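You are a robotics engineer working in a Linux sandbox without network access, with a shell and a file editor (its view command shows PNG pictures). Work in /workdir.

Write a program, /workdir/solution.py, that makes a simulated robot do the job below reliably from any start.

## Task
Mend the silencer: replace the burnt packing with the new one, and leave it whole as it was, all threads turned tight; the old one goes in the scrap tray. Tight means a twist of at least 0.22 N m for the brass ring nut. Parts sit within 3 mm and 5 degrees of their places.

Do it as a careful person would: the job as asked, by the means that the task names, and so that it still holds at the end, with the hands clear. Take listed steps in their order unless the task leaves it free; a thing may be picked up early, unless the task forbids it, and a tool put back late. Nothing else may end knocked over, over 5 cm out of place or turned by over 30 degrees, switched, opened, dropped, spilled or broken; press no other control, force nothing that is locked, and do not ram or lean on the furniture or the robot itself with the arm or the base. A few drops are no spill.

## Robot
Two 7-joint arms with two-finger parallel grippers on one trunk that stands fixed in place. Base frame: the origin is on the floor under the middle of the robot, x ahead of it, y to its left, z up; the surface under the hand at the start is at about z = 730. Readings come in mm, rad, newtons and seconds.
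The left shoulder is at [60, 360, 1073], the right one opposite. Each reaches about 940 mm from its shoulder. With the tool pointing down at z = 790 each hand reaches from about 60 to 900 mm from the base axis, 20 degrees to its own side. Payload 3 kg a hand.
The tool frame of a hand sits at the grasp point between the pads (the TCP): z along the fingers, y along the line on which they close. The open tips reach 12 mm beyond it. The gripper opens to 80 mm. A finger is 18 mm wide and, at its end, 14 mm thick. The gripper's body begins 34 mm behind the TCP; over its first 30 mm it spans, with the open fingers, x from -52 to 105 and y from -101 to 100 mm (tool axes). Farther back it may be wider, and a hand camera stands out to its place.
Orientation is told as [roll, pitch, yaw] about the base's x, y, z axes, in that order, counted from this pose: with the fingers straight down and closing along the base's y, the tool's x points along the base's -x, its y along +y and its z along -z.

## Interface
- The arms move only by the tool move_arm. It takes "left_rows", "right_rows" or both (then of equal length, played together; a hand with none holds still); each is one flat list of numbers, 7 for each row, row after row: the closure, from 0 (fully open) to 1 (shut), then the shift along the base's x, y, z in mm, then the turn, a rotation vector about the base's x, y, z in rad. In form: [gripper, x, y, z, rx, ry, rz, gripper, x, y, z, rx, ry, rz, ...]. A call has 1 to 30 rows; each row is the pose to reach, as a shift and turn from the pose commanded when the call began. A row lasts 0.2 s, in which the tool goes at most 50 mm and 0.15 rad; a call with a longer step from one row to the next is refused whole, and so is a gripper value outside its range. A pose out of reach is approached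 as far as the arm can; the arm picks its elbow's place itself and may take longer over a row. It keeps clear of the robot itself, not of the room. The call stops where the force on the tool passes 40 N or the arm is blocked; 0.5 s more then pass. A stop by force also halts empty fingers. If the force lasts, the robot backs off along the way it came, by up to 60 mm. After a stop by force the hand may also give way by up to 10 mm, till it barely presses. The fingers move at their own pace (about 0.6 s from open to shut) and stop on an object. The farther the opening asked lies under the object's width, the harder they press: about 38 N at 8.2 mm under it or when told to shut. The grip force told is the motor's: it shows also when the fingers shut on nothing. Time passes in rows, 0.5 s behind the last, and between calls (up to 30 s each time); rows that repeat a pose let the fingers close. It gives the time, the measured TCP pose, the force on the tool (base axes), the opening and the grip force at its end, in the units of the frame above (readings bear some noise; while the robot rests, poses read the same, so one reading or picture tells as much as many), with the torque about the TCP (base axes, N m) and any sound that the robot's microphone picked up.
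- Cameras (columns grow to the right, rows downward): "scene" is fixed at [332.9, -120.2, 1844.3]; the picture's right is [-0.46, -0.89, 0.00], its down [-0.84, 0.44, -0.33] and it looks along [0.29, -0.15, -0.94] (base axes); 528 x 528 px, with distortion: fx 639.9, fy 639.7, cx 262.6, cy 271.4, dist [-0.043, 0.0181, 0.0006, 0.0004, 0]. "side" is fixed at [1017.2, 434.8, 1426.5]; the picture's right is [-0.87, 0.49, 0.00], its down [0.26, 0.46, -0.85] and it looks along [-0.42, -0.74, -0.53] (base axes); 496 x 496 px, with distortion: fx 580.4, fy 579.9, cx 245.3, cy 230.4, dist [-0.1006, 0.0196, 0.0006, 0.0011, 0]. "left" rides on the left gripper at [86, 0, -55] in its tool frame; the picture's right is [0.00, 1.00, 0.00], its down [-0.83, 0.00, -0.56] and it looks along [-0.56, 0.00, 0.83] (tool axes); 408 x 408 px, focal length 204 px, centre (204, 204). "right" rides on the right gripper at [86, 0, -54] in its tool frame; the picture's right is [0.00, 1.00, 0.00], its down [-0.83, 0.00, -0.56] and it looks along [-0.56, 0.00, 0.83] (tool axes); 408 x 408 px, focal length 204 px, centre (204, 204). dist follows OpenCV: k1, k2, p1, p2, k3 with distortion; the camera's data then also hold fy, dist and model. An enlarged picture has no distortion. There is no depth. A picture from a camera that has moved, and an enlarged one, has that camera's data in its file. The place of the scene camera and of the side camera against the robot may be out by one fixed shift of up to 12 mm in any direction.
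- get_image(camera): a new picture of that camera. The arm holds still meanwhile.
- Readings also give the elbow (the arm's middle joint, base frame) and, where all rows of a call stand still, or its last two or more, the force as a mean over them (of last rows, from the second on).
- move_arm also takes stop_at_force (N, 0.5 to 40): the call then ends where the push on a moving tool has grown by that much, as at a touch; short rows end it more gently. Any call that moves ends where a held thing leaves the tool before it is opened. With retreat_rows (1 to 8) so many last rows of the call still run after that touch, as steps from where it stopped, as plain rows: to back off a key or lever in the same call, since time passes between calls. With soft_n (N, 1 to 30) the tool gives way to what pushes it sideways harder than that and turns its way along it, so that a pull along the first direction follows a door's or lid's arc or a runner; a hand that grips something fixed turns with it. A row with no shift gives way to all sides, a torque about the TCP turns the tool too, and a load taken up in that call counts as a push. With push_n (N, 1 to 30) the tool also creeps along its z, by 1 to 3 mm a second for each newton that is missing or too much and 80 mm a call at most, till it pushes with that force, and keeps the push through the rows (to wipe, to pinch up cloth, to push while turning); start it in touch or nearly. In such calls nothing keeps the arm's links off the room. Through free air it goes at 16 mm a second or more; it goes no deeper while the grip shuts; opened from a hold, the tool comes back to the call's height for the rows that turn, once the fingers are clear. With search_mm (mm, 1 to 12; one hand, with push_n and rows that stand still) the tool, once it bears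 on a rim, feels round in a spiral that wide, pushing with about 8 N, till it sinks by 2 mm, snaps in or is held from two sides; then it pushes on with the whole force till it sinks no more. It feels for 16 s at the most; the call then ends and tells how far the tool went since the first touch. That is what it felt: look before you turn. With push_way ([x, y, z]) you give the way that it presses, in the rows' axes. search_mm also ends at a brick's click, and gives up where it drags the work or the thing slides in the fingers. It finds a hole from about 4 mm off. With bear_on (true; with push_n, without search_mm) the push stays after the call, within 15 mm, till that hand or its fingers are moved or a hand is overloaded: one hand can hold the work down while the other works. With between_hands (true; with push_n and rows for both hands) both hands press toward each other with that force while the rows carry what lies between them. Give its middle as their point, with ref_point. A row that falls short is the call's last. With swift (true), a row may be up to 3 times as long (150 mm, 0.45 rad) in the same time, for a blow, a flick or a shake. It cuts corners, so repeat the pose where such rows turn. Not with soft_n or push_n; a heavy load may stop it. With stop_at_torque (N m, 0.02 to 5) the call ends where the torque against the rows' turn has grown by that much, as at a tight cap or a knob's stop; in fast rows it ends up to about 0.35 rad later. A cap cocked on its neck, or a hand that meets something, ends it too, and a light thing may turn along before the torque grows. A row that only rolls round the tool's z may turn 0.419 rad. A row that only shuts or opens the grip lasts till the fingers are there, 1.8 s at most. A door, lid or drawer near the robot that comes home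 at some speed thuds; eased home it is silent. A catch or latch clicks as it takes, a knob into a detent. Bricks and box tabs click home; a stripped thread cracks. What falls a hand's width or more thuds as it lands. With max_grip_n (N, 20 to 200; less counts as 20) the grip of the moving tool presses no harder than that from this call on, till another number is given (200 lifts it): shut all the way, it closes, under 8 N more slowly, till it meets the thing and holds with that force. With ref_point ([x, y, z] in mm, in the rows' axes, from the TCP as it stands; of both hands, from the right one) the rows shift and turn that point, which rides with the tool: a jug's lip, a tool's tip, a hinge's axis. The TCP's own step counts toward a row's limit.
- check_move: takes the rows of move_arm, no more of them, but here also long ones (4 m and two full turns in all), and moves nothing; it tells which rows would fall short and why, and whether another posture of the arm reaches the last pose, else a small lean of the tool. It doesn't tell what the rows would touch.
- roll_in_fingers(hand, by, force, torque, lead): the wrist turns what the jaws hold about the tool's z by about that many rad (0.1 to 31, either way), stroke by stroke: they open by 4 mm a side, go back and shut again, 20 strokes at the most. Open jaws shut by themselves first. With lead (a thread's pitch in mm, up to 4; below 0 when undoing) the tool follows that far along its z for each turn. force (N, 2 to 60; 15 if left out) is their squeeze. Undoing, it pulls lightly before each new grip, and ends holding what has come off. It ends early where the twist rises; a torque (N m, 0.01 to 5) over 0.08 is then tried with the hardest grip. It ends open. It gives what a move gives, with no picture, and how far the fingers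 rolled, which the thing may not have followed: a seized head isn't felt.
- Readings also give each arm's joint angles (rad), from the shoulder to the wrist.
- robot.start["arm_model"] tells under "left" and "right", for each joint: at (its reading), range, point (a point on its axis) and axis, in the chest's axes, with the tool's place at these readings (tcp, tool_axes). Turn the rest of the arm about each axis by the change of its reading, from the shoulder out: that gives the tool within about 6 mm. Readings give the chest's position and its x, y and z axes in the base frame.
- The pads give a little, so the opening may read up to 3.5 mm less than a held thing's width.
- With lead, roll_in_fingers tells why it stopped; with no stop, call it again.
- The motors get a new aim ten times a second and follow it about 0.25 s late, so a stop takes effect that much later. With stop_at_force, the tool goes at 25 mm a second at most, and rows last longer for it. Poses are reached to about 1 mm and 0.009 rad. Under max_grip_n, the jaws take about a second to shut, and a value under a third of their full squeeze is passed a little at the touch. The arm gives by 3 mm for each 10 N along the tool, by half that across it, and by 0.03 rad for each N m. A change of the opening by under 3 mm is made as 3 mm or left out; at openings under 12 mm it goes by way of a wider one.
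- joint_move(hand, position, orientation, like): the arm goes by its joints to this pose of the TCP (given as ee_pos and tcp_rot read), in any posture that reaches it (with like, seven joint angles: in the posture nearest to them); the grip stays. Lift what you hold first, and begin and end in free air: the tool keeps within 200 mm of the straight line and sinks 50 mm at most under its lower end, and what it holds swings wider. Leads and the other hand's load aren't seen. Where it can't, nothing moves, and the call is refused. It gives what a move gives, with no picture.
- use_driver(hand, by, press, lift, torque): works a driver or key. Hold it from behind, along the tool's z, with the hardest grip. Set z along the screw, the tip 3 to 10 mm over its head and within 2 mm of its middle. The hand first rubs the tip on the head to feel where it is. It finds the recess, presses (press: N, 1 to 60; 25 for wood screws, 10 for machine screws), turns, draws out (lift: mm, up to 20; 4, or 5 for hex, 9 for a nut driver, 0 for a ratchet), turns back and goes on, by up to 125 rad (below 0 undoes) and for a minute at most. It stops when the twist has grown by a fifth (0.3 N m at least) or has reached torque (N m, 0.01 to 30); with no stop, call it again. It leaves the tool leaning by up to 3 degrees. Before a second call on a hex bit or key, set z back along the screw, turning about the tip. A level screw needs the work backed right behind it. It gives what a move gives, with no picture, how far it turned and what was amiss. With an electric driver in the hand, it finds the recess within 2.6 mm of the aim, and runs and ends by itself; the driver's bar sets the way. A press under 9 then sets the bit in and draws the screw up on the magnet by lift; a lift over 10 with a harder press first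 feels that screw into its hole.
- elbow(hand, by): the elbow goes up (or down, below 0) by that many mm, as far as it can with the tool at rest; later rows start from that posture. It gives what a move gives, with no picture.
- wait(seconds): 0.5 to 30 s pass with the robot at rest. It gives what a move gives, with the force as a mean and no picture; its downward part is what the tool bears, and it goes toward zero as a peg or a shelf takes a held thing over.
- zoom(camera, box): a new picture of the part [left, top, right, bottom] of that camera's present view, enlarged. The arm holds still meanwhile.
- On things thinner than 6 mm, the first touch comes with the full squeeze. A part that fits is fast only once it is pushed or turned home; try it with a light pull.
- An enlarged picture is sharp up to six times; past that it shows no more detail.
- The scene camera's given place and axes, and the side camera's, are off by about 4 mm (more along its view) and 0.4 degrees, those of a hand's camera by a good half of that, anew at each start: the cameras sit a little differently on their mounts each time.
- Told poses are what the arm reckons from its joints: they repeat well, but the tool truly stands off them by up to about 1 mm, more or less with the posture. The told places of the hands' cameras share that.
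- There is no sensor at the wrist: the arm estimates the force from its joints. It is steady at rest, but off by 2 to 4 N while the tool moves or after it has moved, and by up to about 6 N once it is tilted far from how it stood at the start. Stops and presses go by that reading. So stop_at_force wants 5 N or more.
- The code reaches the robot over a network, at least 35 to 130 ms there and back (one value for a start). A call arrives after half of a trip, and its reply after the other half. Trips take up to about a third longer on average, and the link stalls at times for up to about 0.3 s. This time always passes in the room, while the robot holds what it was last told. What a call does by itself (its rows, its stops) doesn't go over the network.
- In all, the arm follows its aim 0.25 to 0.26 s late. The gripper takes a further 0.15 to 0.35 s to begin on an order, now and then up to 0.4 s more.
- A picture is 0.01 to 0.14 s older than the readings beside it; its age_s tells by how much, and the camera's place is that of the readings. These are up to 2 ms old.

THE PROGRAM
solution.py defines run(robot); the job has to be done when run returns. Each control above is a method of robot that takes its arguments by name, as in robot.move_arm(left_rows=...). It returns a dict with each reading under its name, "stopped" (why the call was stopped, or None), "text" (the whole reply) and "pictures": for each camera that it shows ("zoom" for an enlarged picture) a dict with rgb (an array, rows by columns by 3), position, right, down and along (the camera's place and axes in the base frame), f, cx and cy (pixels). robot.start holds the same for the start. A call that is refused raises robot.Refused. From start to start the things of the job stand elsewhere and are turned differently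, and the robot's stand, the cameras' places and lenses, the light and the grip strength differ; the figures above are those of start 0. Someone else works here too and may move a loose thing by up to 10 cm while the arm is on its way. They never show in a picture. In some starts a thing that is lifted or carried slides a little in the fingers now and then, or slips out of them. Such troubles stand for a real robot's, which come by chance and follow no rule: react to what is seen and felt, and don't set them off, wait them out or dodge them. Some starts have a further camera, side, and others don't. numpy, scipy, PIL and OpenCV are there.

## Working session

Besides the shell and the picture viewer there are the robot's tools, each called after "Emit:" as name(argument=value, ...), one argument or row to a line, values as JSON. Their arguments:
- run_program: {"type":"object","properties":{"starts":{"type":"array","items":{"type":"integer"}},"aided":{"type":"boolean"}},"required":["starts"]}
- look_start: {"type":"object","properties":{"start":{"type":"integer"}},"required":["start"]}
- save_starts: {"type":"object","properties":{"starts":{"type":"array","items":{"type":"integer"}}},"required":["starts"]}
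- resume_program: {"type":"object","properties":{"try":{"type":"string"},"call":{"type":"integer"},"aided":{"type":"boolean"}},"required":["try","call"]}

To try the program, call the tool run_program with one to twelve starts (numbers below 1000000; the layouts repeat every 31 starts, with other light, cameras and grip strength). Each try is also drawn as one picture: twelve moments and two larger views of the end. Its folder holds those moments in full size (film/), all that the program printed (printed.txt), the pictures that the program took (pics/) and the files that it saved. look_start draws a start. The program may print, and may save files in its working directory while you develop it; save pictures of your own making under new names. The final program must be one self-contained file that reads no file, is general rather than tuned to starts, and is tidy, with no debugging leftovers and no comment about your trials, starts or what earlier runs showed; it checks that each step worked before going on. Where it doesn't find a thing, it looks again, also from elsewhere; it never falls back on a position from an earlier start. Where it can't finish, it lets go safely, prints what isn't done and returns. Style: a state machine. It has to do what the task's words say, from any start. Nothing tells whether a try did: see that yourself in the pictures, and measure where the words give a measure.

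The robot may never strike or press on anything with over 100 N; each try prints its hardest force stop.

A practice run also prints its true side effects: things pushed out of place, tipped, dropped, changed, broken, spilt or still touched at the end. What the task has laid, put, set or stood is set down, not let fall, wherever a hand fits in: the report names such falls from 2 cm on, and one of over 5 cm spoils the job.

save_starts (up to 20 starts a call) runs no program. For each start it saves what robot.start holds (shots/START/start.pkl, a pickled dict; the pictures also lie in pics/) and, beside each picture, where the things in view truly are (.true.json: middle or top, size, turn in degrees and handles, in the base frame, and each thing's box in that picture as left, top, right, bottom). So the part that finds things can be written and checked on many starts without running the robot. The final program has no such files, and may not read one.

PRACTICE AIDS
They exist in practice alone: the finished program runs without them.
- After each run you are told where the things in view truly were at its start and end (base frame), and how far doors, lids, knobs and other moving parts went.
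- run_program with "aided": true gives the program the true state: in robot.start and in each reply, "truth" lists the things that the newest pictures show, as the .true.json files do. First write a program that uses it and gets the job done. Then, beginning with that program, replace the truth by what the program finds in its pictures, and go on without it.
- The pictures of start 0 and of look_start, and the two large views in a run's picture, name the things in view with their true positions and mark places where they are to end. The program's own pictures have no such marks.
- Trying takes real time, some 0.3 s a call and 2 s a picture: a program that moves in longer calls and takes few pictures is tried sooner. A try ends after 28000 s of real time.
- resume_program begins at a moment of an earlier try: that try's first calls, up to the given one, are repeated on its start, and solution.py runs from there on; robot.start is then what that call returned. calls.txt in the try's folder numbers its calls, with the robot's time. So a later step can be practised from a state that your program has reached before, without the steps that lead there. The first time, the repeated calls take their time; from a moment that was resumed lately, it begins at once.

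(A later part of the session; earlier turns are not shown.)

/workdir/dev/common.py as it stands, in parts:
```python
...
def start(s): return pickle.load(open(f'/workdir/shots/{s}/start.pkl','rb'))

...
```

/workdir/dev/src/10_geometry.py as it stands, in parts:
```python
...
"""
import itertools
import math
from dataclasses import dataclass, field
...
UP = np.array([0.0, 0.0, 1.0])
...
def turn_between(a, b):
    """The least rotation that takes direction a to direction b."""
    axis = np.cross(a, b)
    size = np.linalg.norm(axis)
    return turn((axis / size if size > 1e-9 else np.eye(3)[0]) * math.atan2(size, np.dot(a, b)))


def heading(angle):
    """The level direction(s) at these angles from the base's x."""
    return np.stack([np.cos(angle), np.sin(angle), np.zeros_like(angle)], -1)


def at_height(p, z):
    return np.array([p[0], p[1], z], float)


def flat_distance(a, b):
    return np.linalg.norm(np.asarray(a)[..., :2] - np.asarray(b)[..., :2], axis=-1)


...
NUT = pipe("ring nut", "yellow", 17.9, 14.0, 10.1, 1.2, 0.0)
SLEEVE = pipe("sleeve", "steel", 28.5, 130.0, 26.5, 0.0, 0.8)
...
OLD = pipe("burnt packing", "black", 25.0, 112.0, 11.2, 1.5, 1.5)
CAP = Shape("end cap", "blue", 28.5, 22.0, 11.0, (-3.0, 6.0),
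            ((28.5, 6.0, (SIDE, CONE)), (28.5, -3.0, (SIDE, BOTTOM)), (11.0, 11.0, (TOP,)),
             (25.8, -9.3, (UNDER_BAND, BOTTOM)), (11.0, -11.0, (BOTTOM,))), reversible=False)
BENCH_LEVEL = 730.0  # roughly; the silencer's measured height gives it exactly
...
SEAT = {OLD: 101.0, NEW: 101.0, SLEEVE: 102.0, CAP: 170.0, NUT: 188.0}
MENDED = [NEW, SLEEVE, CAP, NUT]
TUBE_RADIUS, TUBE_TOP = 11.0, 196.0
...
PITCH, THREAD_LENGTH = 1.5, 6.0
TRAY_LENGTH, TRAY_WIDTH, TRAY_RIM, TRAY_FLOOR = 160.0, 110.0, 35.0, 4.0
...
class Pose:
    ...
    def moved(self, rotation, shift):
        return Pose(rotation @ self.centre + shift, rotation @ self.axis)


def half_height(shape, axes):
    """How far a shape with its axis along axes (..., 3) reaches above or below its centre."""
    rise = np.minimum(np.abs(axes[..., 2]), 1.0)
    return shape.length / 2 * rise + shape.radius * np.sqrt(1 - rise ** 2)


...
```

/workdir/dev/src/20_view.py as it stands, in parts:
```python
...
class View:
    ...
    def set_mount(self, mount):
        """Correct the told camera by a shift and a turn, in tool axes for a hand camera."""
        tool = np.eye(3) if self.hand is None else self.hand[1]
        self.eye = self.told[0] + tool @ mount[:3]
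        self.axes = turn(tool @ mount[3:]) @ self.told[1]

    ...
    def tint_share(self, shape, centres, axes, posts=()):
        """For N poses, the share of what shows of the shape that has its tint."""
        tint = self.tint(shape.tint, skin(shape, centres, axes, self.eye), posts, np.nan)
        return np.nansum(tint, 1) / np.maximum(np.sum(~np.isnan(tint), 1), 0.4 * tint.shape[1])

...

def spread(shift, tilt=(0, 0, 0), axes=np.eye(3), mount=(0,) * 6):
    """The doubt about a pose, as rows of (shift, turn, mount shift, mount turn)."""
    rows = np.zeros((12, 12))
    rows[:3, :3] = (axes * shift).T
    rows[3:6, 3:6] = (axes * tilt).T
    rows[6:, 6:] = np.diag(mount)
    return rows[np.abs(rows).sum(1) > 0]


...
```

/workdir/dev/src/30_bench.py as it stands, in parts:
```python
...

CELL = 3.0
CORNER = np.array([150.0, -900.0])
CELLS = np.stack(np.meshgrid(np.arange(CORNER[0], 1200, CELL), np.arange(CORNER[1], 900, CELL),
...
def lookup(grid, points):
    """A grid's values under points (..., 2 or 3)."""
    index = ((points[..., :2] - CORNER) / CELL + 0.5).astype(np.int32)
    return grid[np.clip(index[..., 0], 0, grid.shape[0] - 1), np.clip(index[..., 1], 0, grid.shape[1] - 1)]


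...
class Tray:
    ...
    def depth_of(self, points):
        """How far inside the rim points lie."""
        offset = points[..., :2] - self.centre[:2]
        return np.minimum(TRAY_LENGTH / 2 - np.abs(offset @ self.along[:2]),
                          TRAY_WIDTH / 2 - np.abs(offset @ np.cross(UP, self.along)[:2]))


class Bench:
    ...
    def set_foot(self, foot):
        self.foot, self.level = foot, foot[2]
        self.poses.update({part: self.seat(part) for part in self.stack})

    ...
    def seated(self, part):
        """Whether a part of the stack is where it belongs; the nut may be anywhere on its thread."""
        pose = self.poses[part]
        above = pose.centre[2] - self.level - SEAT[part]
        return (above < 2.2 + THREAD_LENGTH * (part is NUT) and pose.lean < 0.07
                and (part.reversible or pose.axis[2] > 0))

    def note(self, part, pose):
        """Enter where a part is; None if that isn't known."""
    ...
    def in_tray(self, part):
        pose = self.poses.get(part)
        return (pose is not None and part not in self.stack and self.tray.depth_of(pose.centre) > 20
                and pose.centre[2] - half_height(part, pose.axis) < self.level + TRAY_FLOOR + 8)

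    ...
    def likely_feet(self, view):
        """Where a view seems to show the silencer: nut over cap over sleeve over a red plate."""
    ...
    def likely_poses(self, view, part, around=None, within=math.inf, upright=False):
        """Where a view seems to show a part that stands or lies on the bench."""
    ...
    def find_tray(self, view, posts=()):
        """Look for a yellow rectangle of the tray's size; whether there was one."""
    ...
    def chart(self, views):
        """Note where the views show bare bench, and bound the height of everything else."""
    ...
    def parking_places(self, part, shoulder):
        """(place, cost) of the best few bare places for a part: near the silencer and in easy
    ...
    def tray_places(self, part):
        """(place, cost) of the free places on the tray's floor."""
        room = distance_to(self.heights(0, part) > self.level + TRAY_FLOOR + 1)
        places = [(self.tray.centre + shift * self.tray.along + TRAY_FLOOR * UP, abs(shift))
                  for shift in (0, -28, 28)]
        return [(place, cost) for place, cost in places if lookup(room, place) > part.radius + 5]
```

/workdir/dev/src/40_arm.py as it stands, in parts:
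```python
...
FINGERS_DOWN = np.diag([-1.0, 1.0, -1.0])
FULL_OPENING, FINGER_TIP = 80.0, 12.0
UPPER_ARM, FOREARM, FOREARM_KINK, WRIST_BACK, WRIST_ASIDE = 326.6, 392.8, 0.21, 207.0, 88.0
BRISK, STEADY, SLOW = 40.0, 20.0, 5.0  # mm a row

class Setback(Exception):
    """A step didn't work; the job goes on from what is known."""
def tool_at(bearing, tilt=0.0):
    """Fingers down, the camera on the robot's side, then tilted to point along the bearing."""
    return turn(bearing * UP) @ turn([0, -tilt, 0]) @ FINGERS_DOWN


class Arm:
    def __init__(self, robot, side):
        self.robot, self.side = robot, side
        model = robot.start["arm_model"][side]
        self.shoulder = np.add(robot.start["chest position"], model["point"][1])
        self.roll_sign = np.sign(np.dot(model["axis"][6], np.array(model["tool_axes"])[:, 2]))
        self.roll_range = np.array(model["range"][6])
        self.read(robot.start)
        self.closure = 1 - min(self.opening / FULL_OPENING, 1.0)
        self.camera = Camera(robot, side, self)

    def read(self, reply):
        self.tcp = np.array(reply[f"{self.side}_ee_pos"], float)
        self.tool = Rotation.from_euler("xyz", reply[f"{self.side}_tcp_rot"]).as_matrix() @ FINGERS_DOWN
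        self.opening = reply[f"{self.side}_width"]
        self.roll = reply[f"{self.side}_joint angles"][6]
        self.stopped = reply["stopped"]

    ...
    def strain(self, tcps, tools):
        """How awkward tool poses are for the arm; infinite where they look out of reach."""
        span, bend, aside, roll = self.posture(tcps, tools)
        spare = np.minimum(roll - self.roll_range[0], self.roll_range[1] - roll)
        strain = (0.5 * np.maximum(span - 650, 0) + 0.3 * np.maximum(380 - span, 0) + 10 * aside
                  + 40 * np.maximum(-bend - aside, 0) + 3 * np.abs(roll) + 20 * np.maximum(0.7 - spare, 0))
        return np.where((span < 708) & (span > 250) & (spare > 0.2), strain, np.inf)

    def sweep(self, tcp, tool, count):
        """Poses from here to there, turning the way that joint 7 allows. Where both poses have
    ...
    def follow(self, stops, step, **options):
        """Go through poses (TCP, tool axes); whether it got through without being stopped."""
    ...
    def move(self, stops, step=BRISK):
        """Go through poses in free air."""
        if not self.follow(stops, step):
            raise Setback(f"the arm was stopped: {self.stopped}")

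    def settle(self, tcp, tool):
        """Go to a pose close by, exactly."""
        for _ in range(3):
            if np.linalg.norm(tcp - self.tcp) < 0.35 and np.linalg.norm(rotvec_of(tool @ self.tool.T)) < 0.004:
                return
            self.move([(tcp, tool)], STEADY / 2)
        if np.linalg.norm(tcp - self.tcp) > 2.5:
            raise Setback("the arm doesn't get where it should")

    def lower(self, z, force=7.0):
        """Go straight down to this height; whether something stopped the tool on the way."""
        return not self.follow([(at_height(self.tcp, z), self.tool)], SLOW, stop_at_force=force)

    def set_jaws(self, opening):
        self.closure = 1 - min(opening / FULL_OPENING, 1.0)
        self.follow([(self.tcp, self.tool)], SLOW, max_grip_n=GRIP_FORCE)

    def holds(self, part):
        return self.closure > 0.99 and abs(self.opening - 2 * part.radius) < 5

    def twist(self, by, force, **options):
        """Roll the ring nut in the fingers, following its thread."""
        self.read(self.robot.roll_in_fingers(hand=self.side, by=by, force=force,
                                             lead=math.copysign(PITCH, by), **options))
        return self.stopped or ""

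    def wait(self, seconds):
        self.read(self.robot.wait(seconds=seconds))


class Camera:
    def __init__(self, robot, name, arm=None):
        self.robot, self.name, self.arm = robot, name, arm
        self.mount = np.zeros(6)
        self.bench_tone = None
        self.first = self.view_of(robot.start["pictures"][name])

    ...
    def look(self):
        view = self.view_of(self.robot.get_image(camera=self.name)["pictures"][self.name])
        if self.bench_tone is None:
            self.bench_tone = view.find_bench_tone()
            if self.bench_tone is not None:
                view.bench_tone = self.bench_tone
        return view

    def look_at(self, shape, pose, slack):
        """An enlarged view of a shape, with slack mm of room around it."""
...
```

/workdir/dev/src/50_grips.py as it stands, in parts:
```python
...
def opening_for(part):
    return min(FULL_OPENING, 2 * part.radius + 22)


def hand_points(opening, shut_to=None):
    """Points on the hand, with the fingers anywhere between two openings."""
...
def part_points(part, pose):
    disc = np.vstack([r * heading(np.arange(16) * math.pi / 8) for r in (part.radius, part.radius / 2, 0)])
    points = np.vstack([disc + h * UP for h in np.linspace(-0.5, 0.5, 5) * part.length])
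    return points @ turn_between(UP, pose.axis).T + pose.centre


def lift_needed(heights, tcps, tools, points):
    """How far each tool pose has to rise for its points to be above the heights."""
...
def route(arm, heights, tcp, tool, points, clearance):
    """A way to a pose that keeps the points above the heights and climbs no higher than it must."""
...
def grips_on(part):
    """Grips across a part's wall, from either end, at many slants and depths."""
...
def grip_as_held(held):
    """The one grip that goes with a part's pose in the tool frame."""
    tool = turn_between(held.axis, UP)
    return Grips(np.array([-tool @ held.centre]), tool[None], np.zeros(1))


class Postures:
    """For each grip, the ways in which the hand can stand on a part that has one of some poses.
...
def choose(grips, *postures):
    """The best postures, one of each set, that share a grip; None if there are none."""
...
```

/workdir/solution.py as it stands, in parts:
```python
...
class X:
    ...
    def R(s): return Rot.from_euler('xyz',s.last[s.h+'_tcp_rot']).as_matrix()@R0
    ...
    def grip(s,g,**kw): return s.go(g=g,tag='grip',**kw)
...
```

```bash
cd /workdir/dev/src; cat > 55_scout.py <<'EOF'


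# ---------------------------------------------------------------------------------------------
# Finding and measuring the parts
# ---------------------------------------------------------------------------------------------

CLEARANCE = 20.0
OVERVIEW = 350.0  # the hand's height over the bench for a wide look
GOOD_SUPPORT = 0.5


class Scout:
    """Takes the working hand about the bench and looks, with its camera and the room's."""

    def __init__(self, arm, bench, room_cameras):
        self.arm, self.bench, self.room_cameras = arm, bench, room_cameras

    def travel(self, tcp, tool):
        """Move the empty hand, high enough to pass over a part wherever one may stand."""
        heights = np.maximum(self.bench.heights(CLEARANCE), self.bench.level + SLEEVE.length)
        self.arm.move(route(self.arm, heights, tcp, tool, hand_points(self.arm.opening), CLEARANCE))

    def hover(self, place, height, back=0.0):
        """Hold the hand over a place, or that far back from it, as nearly as can be done."""
        bearing = self.arm.bearing(place)
        asides = np.arange(0, 400, 10)
        tcps = at_height(place, self.bench.level + height) - np.outer(back + asides, heading(bearing))
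        tools = np.tile(tool_at(bearing), (len(tcps), 1, 1))
        lifts = lift_needed(self.bench.heights(CLEARANCE), tcps, tools, hand_points(FULL_OPENING))
        lifts = np.maximum(lifts + CLEARANCE, 0)
        tcps[:, 2] += lifts
        best = np.argmin(self.arm.strain(tcps, tools) + 0.6 * (asides + lifts))
        self.travel(tcps[best], tools[best])

    def tour(self, near):
        """Wide views of the bench from one place after another, beginning near a point."""
        self.hover(near, OVERVIEW, 100)
        yield self.arm.camera.look()
        self.travel(self.arm.resting_place, FINGERS_DOWN)
        for camera in self.room_cameras:
            yield camera.look()
        places = self.bench.places(150, self.bench.foot, 500)
        for place in sorted(places[lookup(self.bench.inland, places) > 20],
                            key=lambda p: flat_distance(p, near)):
            self.hover(place, OVERVIEW - 80, 40)
            yield self.arm.camera.look()

    def measure(self, part, pose, shift=3.0, tilt=0.03, axes=np.eye(3), resting=True):
        """Fit a part that should be about at a pose to an enlarged view; None if it isn't there."""
        view = self.arm.camera.look_at(part, pose, 4 + 2.5 * np.max(shift))
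        posts = self.bench.posts(part)
        sights = [(view, part, 0.0, posts)]
        found = fit(sights, pose, spread(shift, tilt, axes))
        if resting and not part.reversible:
            turned = fit(sights, Pose(pose.centre, -pose.axis), spread(shift, tilt, axes))
            found = max(found, turned, key=lambda f: f.support)
        if resting and found.pose.lean < 0.08:
            up = math.copysign(1, found.pose.axis[2]) if not part.reversible else 1
            found = fit(sights, Pose(found.pose.centre, up * UP), spread(1.0))
        tint = view.tint_share(part, found.pose.centre[None], found.pose.axis[None], posts)[0]
        return found if found.support > GOOD_SUPPORT and tint > 0.3 else None

    def examine(self, part, guess):
        """Go close to where a part seems to be; its pose, or None if it isn't there."""
        self.hover(guess.centre, guess.centre[2] - self.bench.level + half_height(part, guess.axis) + 70)
        guesses = self.bench.likely_poses(self.arm.camera.look(), part, guess.centre, 45)
        fits = []
        for pose in guesses[:3]:
            found = self.measure(part, pose, 4.0, 0.03 if pose.lean < 0.3 else 0.12)
            if found is not None:
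                fits.append(found)
                if found.support > 0.7:
                    break
        return max(fits, key=lambda f: f.support).pose if fits else None

    def find(self, part, near):
        """The pose of a part that may be anywhere on the bench; None if it isn't found."""
        examined = []
        for view in self.tour(near):
            for guess in self.bench.likely_poses(view, part):
                rough = fit([(view, part, 0.0, self.bench.posts(part))], guess, spread(3.0, 0.05))
                if rough.support > 0.35 and all(flat_distance(guess.centre, p) > 15 for p in examined):
                    examined.append(guess.centre)
                    pose = self.examine(part, guess)
                    if pose is not None:
                        return pose
        return None
EOF
cat > 60_job.py <<'EOF'


# ---------------------------------------------------------------------------------------------
# The job
# ---------------------------------------------------------------------------------------------

TUBE, TRAY, BENCH = "tube", "tray", "bench"
TIGHT = 0.38  # N m; 0.22 is the least that will do
NUT_GRIP = 194.0  # the TCP's height at which the finger tips just clear the cap
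MOST_SETBACKS = 30
MOST_TRIES = 12  # at moving any one part


class Job:
    """A state machine: each state is a method that does one step and returns the next state.

    survey -> calibrate -> map_bench -> decide, and from there until all is done
      search                                            a part's place isn't known
      reach -> grasp -> lift -> carry -> align -> set_down -> release     a part has to move
      unscrew -> lift -> ...                            the nut has to come off
      tighten, inspect -> finish
    A Setback in any state leads to recover, and too many of them to give_up.
    """

    def __init__(self, robot):
        self.robot = robot
        self.arms = [Arm(robot, "left"), Arm(robot, "right")]
        self.room_cameras = [Camera(robot, name) for name in ("scene", "side")
                             if name in robot.start["pictures"]]
        self.bench = Bench()
        self.arm = self.scout = None
        self.views = []
        self.part = self.goal = None  # what is being moved, and to the tube, tray or bench
        self.grip = None  # (TCP, tool axes) at which the part is taken or set down
        self.held = None  # the part's pose in the tool frame
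        self.target = None  # the pose that the part is to have
        self.last_seen = {}
        self.tries = collections.Counter()
        self.setbacks = 0
        self.tight = False

    def run(self):
        state = self.survey
        while state is not None:
            try:
                state = state()
            except (Setback, self.robot.Refused) as trouble:
                print(f"{state.__name__}: {trouble}")
                self.setbacks += 1
                if state == self.give_up:
                    break
                state = self.recover if self.setbacks < MOST_SETBACKS else self.give_up

    # Getting to know the bench

    def survey(self):
        """Find the silencer, and choose the arm on its side."""
        for arm in self.arms:
            arm.glide(arm.resting_place, FINGERS_DOWN)
        self.views = [camera.look() for camera in self.room_cameras]
        for view in itertools.chain(list(self.views), *(arm.glances() for arm in self.arms)):
            for foot in self.bench.likely_feet(view):
                self.arm, other = self.arms if foot[1] > 0 else self.arms[::-1]
                other.glide(other.resting_place, FINGERS_DOWN)
                if self.confirm_silencer(foot):
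                    return self.calibrate
        print("The silencer wasn't found.")
        return self.give_up

    def silencer_in(self, views, foot):
        """The sights for fitting the whole silencer."""
        self.bench.set_foot(foot)
        return [(view, part, SEAT[part], self.bench.posts(part))
                for view in views for part in (NUT, CAP)]

    def confirm_silencer(self, guess):
        bearing = self.arm.bearing(guess)
        reach = min(flat_distance(guess, self.arm.shoulder) - 120, 620)
        self.arm.glide(at_height(self.arm.shoulder, guess[2] + OVERVIEW) + reach * heading(bearing),
                       tool_at(bearing))
        view = self.arm.camera.look()
        for foot in self.bench.likely_feet(view):
            if flat_distance(foot, guess) < 60:
                near = self.arm.camera.look_at(CAP, Pose(foot + SEAT[NUT] * UP), 25)
                found = fit(self.silencer_in([near], foot), Pose(foot), spread(4.0))
                if found.support > GOOD_SUPPORT:
                    self.bench.set_foot(found.pose.centre)
                    self.views.append(view)
                    return True
        return False

    def calibrate(self):
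        """Measure the tube's place and the hand camera's mount: its height by a touch, the rest
        from views all round it."""
        arm, foot = self.arm, self.bench.foot
        bearing = arm.bearing(foot)
        views = []
        for spin, height, back in ((1.9, 75, 0), (-1.9, 45, 0), (-0.7, 110, 50), (0, 40, 0)):
            tcp = foot + (TUBE_TOP + height) * UP - back * heading(bearing)
            arm.glide(tcp, tool_at(bearing + spin))
            arm.settle(tcp, tool_at(bearing + spin))
            views.append(arm.camera.look_at(CAP, Pose(foot + (SEAT[CAP] + 8) * UP), 14))
        mount_doubt = (2, 2, 2, 0.005, 0.005, 0.005)
        found = fit(self.silencer_in(views, foot), Pose(foot), spread(3.0, mount=mount_doubt))

        top = found.pose.centre + (TUBE_TOP + FINGER_TIP) * UP
        arm.set_jaws(0)
        arm.settle(top + 12 * UP, tool_at(bearing))
        touched = arm.lower(top[2] - 8, 6.0, SLOW / 2)
        foot = at_height(top, arm.tcp[2] - TUBE_TOP - FINGER_TIP)
        arm.move([(top + 40 * UP, arm.tool)], STEADY)
        arm.set_jaws(FULL_OPENING)

        found = fit(self.silencer_in(views, foot), Pose(foot), spread((2, 2, 0), mount=mount_doubt))
        if not touched or found.support < GOOD_SUPPORT:
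            raise Setback("the silencer isn't quite where it seemed to be")
        self.bench.set_foot(found.pose.centre)
        arm.camera.mount = found.mount
        self.views[-1].set_mount(found.mount)
        return self.map_bench

    def map_bench(self):
        """Correct the room's cameras by the silencer's place, chart the bench, find the tray."""
        bench = self.bench
        for camera, view in zip(self.room_cameras, self.views):
            for foot in bench.likely_feet(view):
                if flat_distance(foot, bench.foot) < 30:
                    camera.mount = camera.mount + np.append(bench.foot - foot, np.zeros(3))
                    view.set_mount(camera.mount)
                    break
        bench.chart(self.views)
        scout = Scout(self.arm, bench, self.room_cameras)
        if not any(bench.find_tray(view) for view in itertools.chain(self.views, scout.tour(bench.foot))):
            print("The scrap tray wasn't found.")
            return self.give_up
        bench.chart([])
        self.scout = scout
        return self.decide

    # Choosing what to do

    def decide(self):
        bench, stack = self.bench, self.bench.stack
        lost = [part for part in (OLD, *MENDED) if part not in bench.poses]
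        strays = [part for part in MENDED if bench.in_tray(part)]
        if lost:
            self.part = lost[0]
            return self.search
        if stack != MENDED[:len(stack)]:
            return self.fetch(stack[-1], TRAY if stack[-1] is OLD else BENCH)
        if stack and not bench.seated(stack[-1]):
            return self.fetch(stack[-1], TUBE)
        if strays:
            return self.fetch(strays[0], BENCH)
        if not bench.in_tray(OLD):
            return self.fetch(OLD, TRAY)
        if stack != MENDED:
            return self.fetch(MENDED[len(stack)], TUBE)
        return self.inspect if self.tight else self.tighten

    def fetch(self, part, goal):
        """The state in which moving a part to a goal begins."""
        self.part, self.goal = part, goal
        self.tries[part] += 1
        if self.tries[part] > MOST_TRIES:
            return self.give_up
        if part is NUT and part in self.bench.stack and self.bench.poses[part].lean < 0.15:
            return self.unscrew
        return self.reach

    def search(self):
        pose = self.scout.find(self.part, self.last_seen.get(self.part, self.bench.foot))
        if pose is None:
            print(f"The {self.part.name} wasn't found.")
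            return self.give_up
        self.bench.note(self.part, pose)
        self.bench.chart([self.arm.camera.look()])
        return self.decide

    def plan(self, grips, *source):
        """Postures for taking the part, if it isn't held yet, and for setting it down at its goal
        or else on the bench; None if there are none."""
        for goal in dict.fromkeys((self.goal, BENCH)):
            places = self.bench.goal_poses(self.part, goal, self.arm.shoulder)
            postures = places and choose(
                grips, *source, Postures(self.arm, self.bench, self.part, grips, places, MOST_DROP))
            if postures:
                self.goal = goal
                return postures
        return None

    # Moving a part

    def reach(self):
        """Bring the open hand over the part, and look whether it is still as it was."""
        arm, bench, part = self.arm, self.bench, self.part
        pose = bench.poses[part]
        grips = grips_on(part)
        places = [(pose, 0)] + [(Pose(pose.centre, -pose.axis), 0)] * (part.reversible and pose.lean > 0.3)
        postures = self.plan(grips, Postures(arm, bench, part, grips, places))
        if postures is None:
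            return self.make_room()
        tcp, tool, _ = postures[0]
        top = pose.centre[2] + half_height(part, pose.axis)
        arm.set_jaws(FULL_OPENING)
        self.scout.travel(at_height(tcp, max(tcp[2], top) + 45), tool)
        found = self.scout.measure(part, pose)
        self.last_seen[part] = pose.centre
        bench.note(part, found and found.pose)
        if found is None or pose.differs(found.pose, 4.0, 0.06):
            return self.decide
        self.grip = tcp + found.pose.centre - pose.centre, tool
        return self.grasp

    def make_room(self):
        """The state in which moving the part's nearest neighbour out of the way begins."""
        poses = self.bench.poses
        gaps = {other: flat_distance(pose.centre, poses[self.part].centre) for other, pose in poses.items()
                if other is not self.part and other not in self.bench.stack}
        if not gaps or min(gaps.values()) > 150:
            print(f"The hand can't get at the {self.part.name}.")
            return self.give_up
        return self.fetch(min(gaps, key=gaps.get), BENCH)

    def grasp(self):
        arm, part = self.arm, self.part
        tcp, tool = self.grip
        arm.set_jaws(opening_for(part))
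        arm.settle(at_height(tcp, arm.tcp[2]), tool)
        for force in (7.0, 10.0):
            if not arm.lower(tcp[2], force, 2 * SLOW) or arm.tcp[2] < tcp[2] + 1.5:
                break
        else:
            raise Setback(f"the hand met something on its way down to the {part.name}")
        arm.settle(at_height(tcp, arm.tcp[2]) if arm.stopped else tcp, tool)
        arm.set_jaws(0)
        if not arm.holds(part):
            raise Setback(f"the fingers didn't close on the {part.name}")
        self.take(self.bench.poses[part])
        return self.lift

    def take(self, pose):
        """Note that the part, which is at this pose, is now in the hand."""
        self.held = pose.moved(self.arm.tool.T, -self.arm.tool.T @ self.arm.tcp)
        self.bench.note(self.part, None)

    def held_pose(self):
        return self.held.moved(self.arm.tool, self.arm.tcp)

    def check_hold(self):
        if not self.arm.holds(self.part):
            raise Setback(f"the {self.part.name} slipped out of the fingers")

    def look_at_held(self):
        """Measure how the part sits in the fingers."""
        arm = self.arm
        self.check_hold()
        for doubt in (1.0, 2.5):
            found = self.scout.measure(self.part, self.held_pose(), (3 * doubt, 0.7, 3 * doubt),
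                                       (0.01, 0.05 * doubt, 0.01), arm.tool, resting=False)
            if found is not None:
                return self.take(found.pose)
        arm.wait(0.5)
        raise Setback(f"the {self.part.name} doesn't show in the fingers")

    def laden_points(self):
        return np.vstack([hand_points(self.arm.opening), part_points(self.part, self.held)])

    def carrying_heights(self):
        return np.maximum(self.bench.heights(12), self.bench.level + TRAY_RIM)

    def above(self, tcp, tool):
        """The TCP over this one at which hand and part are clear of all below."""
        lift = lift_needed(self.carrying_heights(), tcp[None], tool[None], self.laden_points())[0]
        return tcp + max(lift + CLEARANCE, 0) * UP

    def lift(self):
        """Draw the part straight up, off the tube or the bench."""
        arm = self.arm
        free = arm.follow([(self.above(arm.tcp, arm.tool), arm.tool)], 2 * SLOW, stop_at_force=25.0)
        self.check_hold()
        if not free:
            raise Setback(f"the {self.part.name} is stuck")
        self.look_at_held()
        return self.carry

    def carry(self):
        arm = self.arm
        postures = self.plan(grip_as_held(self.held))
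        if postures is None:
            raise Setback(f"there is no way to set the {self.part.name} down as it is held")
        tcp, tool, self.target = postures[0]
        self.grip = tcp, tool
        arm.move(route(arm, self.carrying_heights(), self.above(tcp, tool), tool,
                       self.laden_points(), CLEARANCE), STEADY)
        return self.align

    def align(self):
        """Bring the part itself, however it has slid in the fingers, right over its place."""
        arm, bench, planned = self.arm, self.bench, self.held
        self.look_at_held()
        if self.held.differs(planned, 2.0, 0.04):
            return self.lift
        if self.goal == TRAY:
            centre, bottom = self.held_pose().centre, -self.part.length / 2
            post = *centre[:2], self.part.radius + 2, centre[2] + bottom, centre[2] - bottom
            if not bench.find_tray(arm.camera.look(), [post] + bench.posts(None)):
                self.goal = BENCH
            if self.goal == BENCH or bench.tray.depth_of(self.target.centre) < self.part.radius + 12:
                return self.carry
        pose = self.held_pose()
        tool = turn_between(pose.axis, self.target.axis) @ arm.tool
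        arm.settle(at_height(self.target.centre, pose.centre[2]) - tool @ self.held.centre, tool)
        return self.set_down

    def set_down(self):
        """Lower the part until it rests, or until the palm nears the tube's end."""
        arm = self.arm
        home = arm.tcp[2] + self.target.centre[2] - self.held_pose().centre[2]
        end = max(home, self.grip[0][2]) if self.grip[0][2] > home + 3 else home
        for force in (7.0, 10.0, 14.0):
            arm.lower(end - 3 * (end == home), force)
            self.check_hold()
            if arm.tcp[2] < end + 2:
                return self.release
            if self.goal == TUBE and force > 7:
                arm.feel_down()
        raise Setback(f"the {self.part.name} doesn't go down to its place")

    def release(self):
        """Let go, draw the hand up, and look how the part has come to rest."""
        arm, part = self.arm, self.part
        arm.set_jaws(opening_for(part))
        self.held = None
        self.last_seen[part] = self.target.centre
        self.tight = False
        arm.move([(arm.tcp + 50 * UP, arm.tool)], STEADY / 2)
        found = self.scout.measure(part, self.target)
        self.bench.note(part, found and found.pose)
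        return self.decide

    # The nut

    def straddle_nut(self, height):
        """Set the open fingers about the nut, the tool's axis on the tube's."""
        arm = self.arm
        tcp = self.bench.foot + height * UP
        if flat_distance(arm.tcp, tcp) > 3 or arm.tool[2, 2] > -0.999:
            self.scout.travel(tcp + 35 * UP, tool_at(arm.bearing(tcp)))
        tool = turn_between(arm.tool[:, 2], -UP) @ arm.tool
        if arm.tcp[2] > tcp[2] + 10:
            arm.set_jaws(opening_for(NUT))
            arm.settle(at_height(tcp, arm.tcp[2]), tool)
            if arm.lower(tcp[2] + 1.5, 10.0) and arm.tcp[2] > tcp[2] + 4:
                raise Setback("the hand met something on its way down to the nut")
        arm.settle(tcp, tool)

    def unscrew(self):
        arm = self.arm
        self.tight = False
        for squeeze in (30, 30, 30, 30, 45, 45, 60, 60):
            self.straddle_nut(NUT_GRIP)
            arm.twist(-10, squeeze)
            if arm.holds(NUT):
                self.take(Pose(arm.tcp - (NUT_GRIP - SEAT[NUT]) * UP))
                return self.lift
        raise Setback("the nut doesn't come off")

    def tighten(self):
        """Run the nut down until the twist has twice in a row risen to TIGHT."""
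        stops = 0
        for _ in range(9):
            self.straddle_nut(NUT_GRIP + 2.5)
            stops = stops + 1 if "rose to the torque" in self.arm.twist(10, 30, torque=TIGHT) else 0
            if stops == 2:
                break
        self.arm.set_jaws(FULL_OPENING)
        self.arm.move([(self.arm.tcp + 45 * UP, self.arm.tool)], STEADY / 2)
        seat = self.bench.seat(NUT)
        found = self.scout.measure(NUT, seat)
        self.bench.note(NUT, found and found.pose)
        self.tight = stops == 2 and found is not None and not seat.differs(found.pose, 2.5, 0.08)
        return self.decide if self.tight or found is None else self.fetch(NUT, BENCH)

    # The end

    def inspect(self):
        """Look once more that the burnt packing is in the tray."""
        bench = self.bench
        pose = bench.poses[OLD]
        self.scout.hover(pose.centre, OVERVIEW - 100)
        found = self.scout.measure(OLD, pose)
        bench.note(OLD, found and found.pose)
        bench.find_tray(self.arm.camera.look(), bench.posts(None))
        return self.finish if bench.in_tray(OLD) else self.decide

    def finish(self):
        self.scout.travel(self.arm.resting_place, FINGERS_DOWN)
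        print("The silencer is mended, its nut is tight, and the burnt packing is in the tray.")

    def recover(self):
        """After a setback: go on with the part if it is still held, else draw back and think anew."""
        arm = self.arm
        if self.scout is None:
            if arm is not None:
                arm.move([(at_height(arm.tcp, max(arm.tcp[2], BENCH_LEVEL + OVERVIEW)), arm.tool)], STEADY)
                arm.set_jaws(FULL_OPENING)
            return self.survey
        arm.wait(1.5)
        if self.held is not None:
            if arm.holds(self.part):
                self.tries[self.part] += 1
                if self.tries[self.part] % 4 == 0:
                    self.goal = BENCH
                return self.lift if self.tries[self.part] <= MOST_TRIES else self.give_up
            self.last_seen[self.part] = self.held_pose().centre
            self.held = None
        arm.set_jaws(max(opening_for(self.part), arm.opening))
        arm.move([(arm.tcp + 50 * UP, arm.tool)], STEADY / 2)
        arm.set_jaws(FULL_OPENING)
        return self.decide

    def give_up(self):
        """Say what isn't done, set down what is held, and draw the hand back."""
        arm, bench = self.arm, self.bench
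        mended = self.scout is not None and bench.stack == MENDED
        for done, step in ((NEW in bench.stack, "the new packing isn't in the silencer"),
                           (mended, "the silencer isn't put together with the new packing"),
                           (self.tight, "the ring nut hasn't been turned tight"),
                           (self.scout and bench.in_tray(OLD), "the burnt packing isn't in the tray")):
            if not done:
                print(f"Not done: {step}.")
        if self.scout is None:
            return None
        if self.held is not None and arm.holds(self.part):
            arm.lower(bench.level, 10.0, 2 * SLOW)
        arm.set_jaws(FULL_OPENING)
        arm.move([(arm.tcp + 50 * UP, arm.tool)], STEADY / 2)
        self.scout.travel(arm.resting_place, FINGERS_DOWN)
        return None


def run(robot):
    Job(robot).run()
EOF
python3 - <<'EOF'
import re
def sub(f,a,b,n=1):
    s=open(f).read(); assert s.count(a)>=1,(f,a); open(f,'w').write(s.replace(a,b,n))
sub('10_geometry.py','import itertools\n','import collections\nimport itertools\n')
sub('10_geometry.py','''        return Pose(rotation @ self.centre + shift, rotation @ self.axis)
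''','''        return Pose(rotation @ self.centre + shift, rotation @ self.axis)

    def differs(self, other, shift, angle):
        return bool(np.linalg.norm(self.centre - other.centre) > shift or self.axis @ other.axis < math.cos(angle))
''')
sub('20_view.py','def spread(shift, tilt=(0, 0, 0),','def spread(shift, tilt=0.0,')
sub('40_arm.py','BRISK, STEADY, SLOW = 40.0, 20.0, 5.0','BRISK, STEADY, SLOW = 40.0, 20.0, 2.5')
sub('40_arm.py','''        self.read(robot.start)
''','''        self.resting_place = np.array([330.0, math.copysign(200, self.shoulder[1]), 1180.0])
        self.read(robot.start)
''')
sub('40_arm.py','''    def settle(self''','''    def glide(self, tcp, tool):
        """Go straight to a pose, high over the bench."""
        self.move(list(zip(*self.sweep(tcp, tool, 12))))

    def glances(self):
        """Views of what lies before the robot, taken from close to it."""
        for bearing in (-0.6, 0.0, 0.6):
            self.glide(self.resting_place + (120, 0, 0), tool_at(bearing))
            yield self.camera.look()

    def settle(self''')
sub('40_arm.py','''    def lower(self, z, force=7.0):''','''    def lower(self, z, force, step=SLOW):''')
sub('40_arm.py','''self.tool)], SLOW, stop_at_force=force)
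''','''self.tool)], step, stop_at_force=force)

    def feel_down(self):
        """Feel round for the opening that the held part has missed."""
        self.follow([(self.tcp, self.tool)], SLOW, push_n=8.0, search_mm=4.0, push_way=[0, 0, -1])
''')
sub('40_arm.py','''                                             lead=math.copysign(PITCH, by), **options))
''','''                                             lead=math.copysign(PITCH, by), **options))
        self.closure = 1.0 if self.opening < 2 * NUT.radius + 2 else 1 - self.opening / FULL_OPENING
''')
s=open('30_bench.py').read()
s+='''
    def goal_poses(self, part, goal, shoulder):
        """(pose, cost) pairs for a part at a goal. The cap may have to go there upside down."""
        if goal == TUBE:
            places = [(self.seat(part).centre + THREAD_LENGTH * (part is NUT) * UP, 0.0)]
        else:
            places = self.tray_places(part) if goal == TRAY else self.parking_places(part, shoulder)
            places = [(place + part.length / 2 * UP, cost) for place, cost in places]
        poses = [(Pose(centre), cost) for centre, cost in places]
        if not part.reversible:
            poses += [(Pose(centre + 3.5 * (goal == TUBE) * UP, -UP), cost + 500) for centre, cost in places]
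        return poses
'''
s=s.replace('CELL = 3.0\n','TUBE, TRAY, BENCH = "tube", "tray", "bench"  # where a part may go\nCELL = 3.0\n')
open('30_bench.py','w').write(s)
sub('60_job.py','TUBE, TRAY, BENCH = "tube", "tray", "bench"\n','')
EOF
cd ..; cat > harness.py <<'EOF'


# ======================= dev harness =======================
import pickle, time as _time, traceback, json as _json
INJECT = {}
#CONFIG
_N={'brass ring nut':NUT,'blue end cap':CAP,'silencer sleeve':SLEEVE,'new packing':NEW,'burnt packing':OLD}
_LOG=open('log.txt','w'); _T={}; _S=dict(n=0,t=0,job=None,tray=None,pic=None,rel=None,state='',k=0,side='right'); _SHOTS=[]
def L(*a): print(_S['n'],'%.0fs'%_S['t'],*a,file=_LOG,flush=True)
def E(*a): L('!!',*a); print(_S['n'],*a)
def r1(v,k=1): return [round(float(x),k) for x in v]
class _Robot:
    def __init__(s,r): s.r=r; s.start=r.start; s.Refused=r.Refused; s.truth(r.start)
    def truth(s,rep):
        job=_S['job']
        for t in rep.get('truth') or []:
            if t['name']=='scrap tray':
                c=np.array(t.get('centre') or t['top'])[:2]
                if _S['tray'] is not None and np.linalg.norm(c-_S['tray'])>20: E('TRAY MOVED',_S['tray'],c,_S['state'])
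                _S['tray']=c
            if 'centre' not in t: continue
            key=_N.get(t['name'],t['name']); c=np.array(t['centre'],float); old=_T.get(key)
            inhand=job and job.part is key and (job.held is not None or _S['state'] in('unscrew','tighten','release','recover'))
            if old is not None and not inhand and np.linalg.norm(old['centre']-c)>4 and t['name']!='scrap tray': E('MOVED',t['name'],old['centre'],c,'tilt',t['tilt'],_S['state'],'tcp',job.arm and r1(job.arm.tcp,0))
            _T[key]=dict(t,centre=c,n=_S['n'])
            if job and job.part is key and job.held is not None and job.arm.side+'_ee_pos' in rep:
                a=job.arm; R=Rotation.from_euler('xyz',rep[a.side+'_tcp_rot']).as_matrix()@FINGERS_DOWN
                rel=R.T@(c-rep[a.side+'_ee_pos'])
                if _S['rel'] is not None and np.linalg.norm(rel-_S['rel'])>2.5: E('SLID',t['name'],r1(_S['rel'],0),r1(rel,0),'at',c,'tilt',t['tilt'],_S['state'])
                _S['rel']=rel
        if job and job.held is None: _S['rel']=None
    def __getattr__(s,name):
        def call(**k):
            job=_S['job']
            if INJECT.get('call'): INJECT['call'](s,name,k)
            _S['n']+=1
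            rep=getattr(s.r,name)(**k); _S['t']=rep.get('t',_S['t'])
            h=k.get('hand') or ('left' if 'left_rows' in k else 'right' if 'right_rows' in k else _S['side']); 
            opts={a:b for a,b in k.items() if not a.endswith('rows')}
            if h+'_ee_pos' in rep:
                _S['side']=h
                ex=[l[:160] for l in rep['text'].split('\n') if any(w in l for w in('out of reach','heard','rolled','strokes','went','search','felt','sank'))]
                L('  ',name,len(k.get(h+'_rows',[]))//7,opts,rep[h+'_ee_pos'],rep[h+'_tcp_rot'],'F',rep[h+'_wrist_force'],'w',rep[h+'_width'],(rep['stopped'] or '')[:110],ex)
                if any('out of reach' in e or 'heard' in e for e in ex): E(_S['state'],[e[:90] for e in ex])
                if 'passed its limit' in (rep['stopped'] or '') or 'blocked' in (rep['stopped'] or ''): E(_S['state'],rep['stopped'][:110])
            elif name=='check_move':
                if 'fall short' in rep['text']: L('  ',name,rep['text'][:140].replace('\n',' '))
            else: L('  ',name,opts)
            s.truth(rep); return rep
        return call
_fit=fit; _view_of=Camera.view_of
def _vo(s,picture):
    v=_view_of(s,picture); v.picture=picture; v.call=_S['n']; return v
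Camera.view_of=_vo
def fit(sights,pose,doubt,mount=None):
    f=_fit(sights,pose,doubt,mount); view,shape,h,posts=sights[0]
    t=_T.get(shape); err=t and r1(f.pose.centre+h*f.pose.axis-t['centre'])
    L('     fit',shape.name,'sup %.2f n %d'%(f.support,f.count),r1(f.pose.centre),'lean %.1f'%math.degrees(math.acos(np.clip(f.pose.axis[2],-1,1))),'ERR',err,t and t['tilt'],
      'tint %.2f'%view.tint_share(shape,(f.pose.centre+h*f.pose.axis)[None],f.pose.axis[None],posts)[0],*(['mount',r1(f.mount,3)] if doubt[:,6:].any() else []))
    _SHOTS.append(dict(call=view.call,state=_S['state'],part=shape.name,guess=(pose.centre,pose.axis),doubt=doubt,found=(f.pose.centre,f.pose.axis),support=f.support,posts=posts,h=h,truth=t))
    return f
_VIEWS={}
_vo2=Camera.view_of
def _vo3(s,picture):
    v=_vo2(s,picture); _VIEWS[(_S['n'],s.name)]=v; v.mount=s.mount; return v
Camera.view_of=_vo3
def _wrap(name):
    f=getattr(Job,name)
    def g(self):
        _S['state']=name; L('==',name,self.part and self.part.name,self.goal)
        if INJECT.get('state'): INJECT['state'](self,name)
        try: return f(self)
        except Setback as e: L('!! setback',e); raise
    g.__name__=name; setattr(Job,name,g)
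for _n in 'survey calibrate map_bench decide search reach grasp lift carry align set_down release unscrew tighten inspect finish recover give_up'.split(): _wrap(_n)
def run(robot):
    job=Job(_Robot(robot)); _S['job']=job
    try: job.run()
    except Exception: print(traceback.format_exc()[-1500:])
    print('t',_S['t'],'calls',_S['n'],'cpu',round(_time.process_time()),'setbacks',job.setbacks)
    b=job.bench
    pickle.dump(dict(fits=_SHOTS,views={k:dict(pic=v.picture,hand=v.hand,mount=v.mount,tone=v.bench_tone) for k,v in _VIEWS.items()},
        bench=dict(foot=b.foot,tray=b.tray and (b.tray.centre,b.tray.along),bare=b.bare)),open('shots.pkl','wb'))
EOF
cat > build.sh <<'EOF'
#!/bin/bash
# build.sh         -> final program;  build.sh dev [config.py] -> with the harness
cd /workdir; cat dev/src/*.py > solution.py
if [ "$1" = dev ]; then cat dev/harness.py >> solution.py; [ -n "$2" ] && cat dev/$2 >> solution.py; fi
python3 -m py_compile solution.py && wc -l solution.py; rm -rf __pycache__
EOF
chmod +x build.sh; ./build.sh dev; python3 -m pyflakes ../solution.py 2>&1 | head
```

```text
1689 solution.py
python3.13: No module named pyflakes
```

Emit:
run_program(
  starts=[0],
  aided=true,
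)

```text
start 0: the program crashed; ended at 0 s after 0 calls; force stops 0; side effects: none; picture: runs/013_start0/film.png
truly, at the start (base frame, mm): new packing middle [776.0, -177.0, 786.0], turned -21.0 degrees; silencer sleeve middle [760.0, -255.0, 832.0], turned -90.0 degrees; blue end cap middle [760.0, -255.0, 900.0], turned -90.0 degrees; brass ring nut middle [760.0, -255.0, 918.0], turned -90.0 degrees; scrap tray top [605.0, -138.0, 734.0], turned -90.0 degrees; large white bulb middle [580.0, 133.0, 757.0], turned -90.0 degrees; small orange bulb middle [580.0, 85.0, 754.0], turned -90.0 degrees; small orange bulb middle [580.0, 37.0, 754.0], turned -90.0 degrees; wide red lens middle [695.0, 0.0, 757.0], turned -90.0 degrees; round orange lens middle [605.0, 250.0, 754.0], turned -90.0 degrees; red reflector button middle [660.0, 93.0, 737.0], turned -90.0 degrees; bulb rack middle [580.0, 85.0, 737.0], turned -90.0 degrees; chrome reflector bowl middle [670.0, 165.0, 741.0], turned -90.0 degrees; round orange lens middle [705.0, 250.0, 754.0], turned -90.0 degrees; black lamp housing middle [785.0, 115.0, 744.0], turned -90.0 degrees; scrap tray middle [605.0, -138.0, 747.0], turned -90.0 degrees
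truly, at the end (base frame, mm): new packing middle [776.0, -177.0, 786.0], turned -21.0 degrees; silencer sleeve middle [760.0, -255.0, 832.0], turned -90.0 degrees; blue end cap middle [760.0, -255.0, 900.0], turned -90.0 degrees; brass ring nut middle [760.0, -255.0, 918.0], turned -90.0 degrees; scrap tray top [605.0, -138.0, 734.0], turned -90.0 degrees; large white bulb middle [580.0, 133.0, 757.0], turned -90.0 degrees; small orange bulb middle [580.0, 85.0, 754.0], turned -90.0 degrees; small orange bulb middle [580.0, 37.0, 754.0], turned -90.0 degrees; wide red lens middle [695.0, 0.0, 757.0], turned -90.0 degrees; round orange lens middle [605.0, 250.0, 754.0], turned -90.0 degrees; red reflector button middle [660.0, 93.0, 737.0], turned -90.0 degrees; bulb rack middle [580.0, 85.0, 737.0], turned -90.0 degrees; chrome reflector bowl middle [670.0, 165.0, 741.0], turned -90.0 degrees; round orange lens middle [705.0, 250.0, 754.0], turned -90.0 degrees; black lamp housing middle [785.0, 115.0, 744.0], turned -90.0 degrees; scrap tray middle [605.0, -138.0, 747.0], turned -90.0 degrees
Traceback (most recent call last):
  File "solution.py", line 1683, in run
    job=Job(_Robot(robot)); _S['job']=job
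            ~~~~~~^^^^^^^
  File "solution.py", line 1619, in __init__
    def __init__(s,r): s.r=r; s.start=r.start; s.Refused=r.Refused; s.truth(r.start)
                                                                    ~~~~~~~^^^^^^^^^
  File "solution.py", line 1630, in truth
    if old is not None and not inhand and np.linalg.norm(old['centre']-c)>4 and t['name']!='scrap tray': E('MOVED',t['name'],old['centre'],c,'tilt',t['tilt'],_S['state'],'tcp',job.arm and r1(job.arm.tcp,0))
                                                                                                                                                                                ^^^^^^^
AttributeError: 'NoneType' object has no attribute 'arm'
```

```bash
cd /workdir/dev; sed -i "s/            if 'centre' not in t: continue/            if 'centre' not in t or t['name'] not in _N: continue/" harness.py; ./build.sh dev
```

```text
1689 solution.py
```

Emit:
run_program(
  starts=[0],
  aided=true,
)

```text
start 0: the program ran to its end; ended at 291 s after 96 calls; force stops 0; side effects: none; picture: runs/014_start0/film.png
truly, at the start (base frame, mm): new packing middle [776.0, -177.0, 786.0], turned -21.0 degrees; silencer sleeve middle [760.0, -255.0, 832.0], turned -90.0 degrees; blue end cap middle [760.0, -255.0, 900.0], turned -90.0 degrees; brass ring nut middle [760.0, -255.0, 918.0], turned -90.0 degrees; scrap tray top [605.0, -138.0, 734.0], turned -90.0 degrees; large white bulb middle [580.0, 133.0, 757.0], turned -90.0 degrees; small orange bulb middle [580.0, 85.0, 754.0], turned -90.0 degrees; small orange bulb middle [580.0, 37.0, 754.0], turned -90.0 degrees; wide red lens middle [695.0, 0.0, 757.0], turned -90.0 degrees; round orange lens middle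 [605.0, 250.0, 754.0], turned -90.0 degrees; red reflector button middle [660.0, 93.0, 737.0], turned -90.0 degrees; bulb rack middle [580.0, 85.0, 737.0], turned -90.0 degrees; chrome reflector bowl middle [670.0, 165.0, 741.0], turned -90.0 degrees; round orange lens middle [705.0, 250.0, 754.0], turned -90.0 degrees; black lamp housing middle [785.0, 115.0, 744.0], turned -90.0 degrees; scrap tray middle [605.0, -138.0, 747.0], turned -90.0 degrees
truly, at the end (base frame, mm): new packing middle [776.0, -177.0, 786.0], turned -21.0 degrees; silencer sleeve middle [760.0, -255.0, 832.0], turned -90.0 degrees; blue end cap middle [760.0, -255.0, 900.0], turned -90.0 degrees; brass ring nut middle [760.0, -255.0, 924.0], turned -69.0 degrees; scrap tray top [605.0, -138.0, 734.0], turned -90.0 degrees; scrap tray middle [605.0, -138.0, 747.0], turned -90.0 degrees; silencer leaflet middle [935.0, -441.0, 863.0], turned -88.0 degrees; wide red lens middle [695.0, 0.0, 757.0], turned -90.0 degrees; small orange bulb middle [580.0, 37.0, 754.0], turned -90.0 degrees; red reflector button middle [660.0, 93.0, 737.0], turned -90.0 degrees; small orange bulb middle [580.0, 85.0, 754.0], turned -90.0 degrees; black lamp housing middle [785.0, 115.0, 744.0], turned -90.0 degrees
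60 unscrew the arm was blocked; the commanded pose is now the measured one
61 lift stopped in row 2 (right hand): the arm was blocked; the commanded pose is now the measured one
lift: the ring nut is stuck
63 lift stopped in row 2 (right hand): the arm was blocked; the commanded pose is now the measured one
lift: the ring nut is stuck
65 lift stopped in row 2 (right hand): the arm was blocked; the commanded pose is now the measured one
lift: the ring nut is stuck
67 lift stopped in row 3 (right hand): the arm was blocked; the commanded pose is now the measured one
lift: the ring nut is stuck
carry: there is no way to set the ring nut down as it is held
carry: there is no way to set the ring nut down as it is held
carry: there is no way to set the ring nut down as it is held
carry: there is no way to set the ring nut down as it is held
carry: there is no way to set the ring nut down as it is held
carry: there is no way to set the ring nut down as it is held
carry: there is no way to set the ring nut down as it is held
carry: there is no way to set the ring nut down as it is held
Not done: the new packing isn't in the silencer.
Not done: the silencer isn't put together with the new packing.
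Not done: the ring nut hasn't been turned tight.
Not done: the burnt packing isn't in the tray.
94 SLID brass ring nut [2.0, -1.0, 5.0] [0.0, -1.0, 9.0] at [ 760. -255.  924.] tilt 0 give_up
95 SLID brass ring nut [0.0, -1.0, 9.0] [2.0, -2.0, 59.0] at [ 760. -255.  924.] tilt 0 give_up
96 give_up stopped in row 2 (right hand): the arm was blocked (forearm on something outside); the commanded pose is now t
96 SLID brass ring nut [2.0, -2.0, 59.0] [3.0, 7.0, 59.0] at [ 760. -255.  924.] tilt 0 give_up
give_up: the arm was stopped: stopped in row 2 (right hand): the arm was blocked (forearm on something outside); the commanded pose is now the measured one
t 291.4 calls 96 cpu 13 setbacks 13
```

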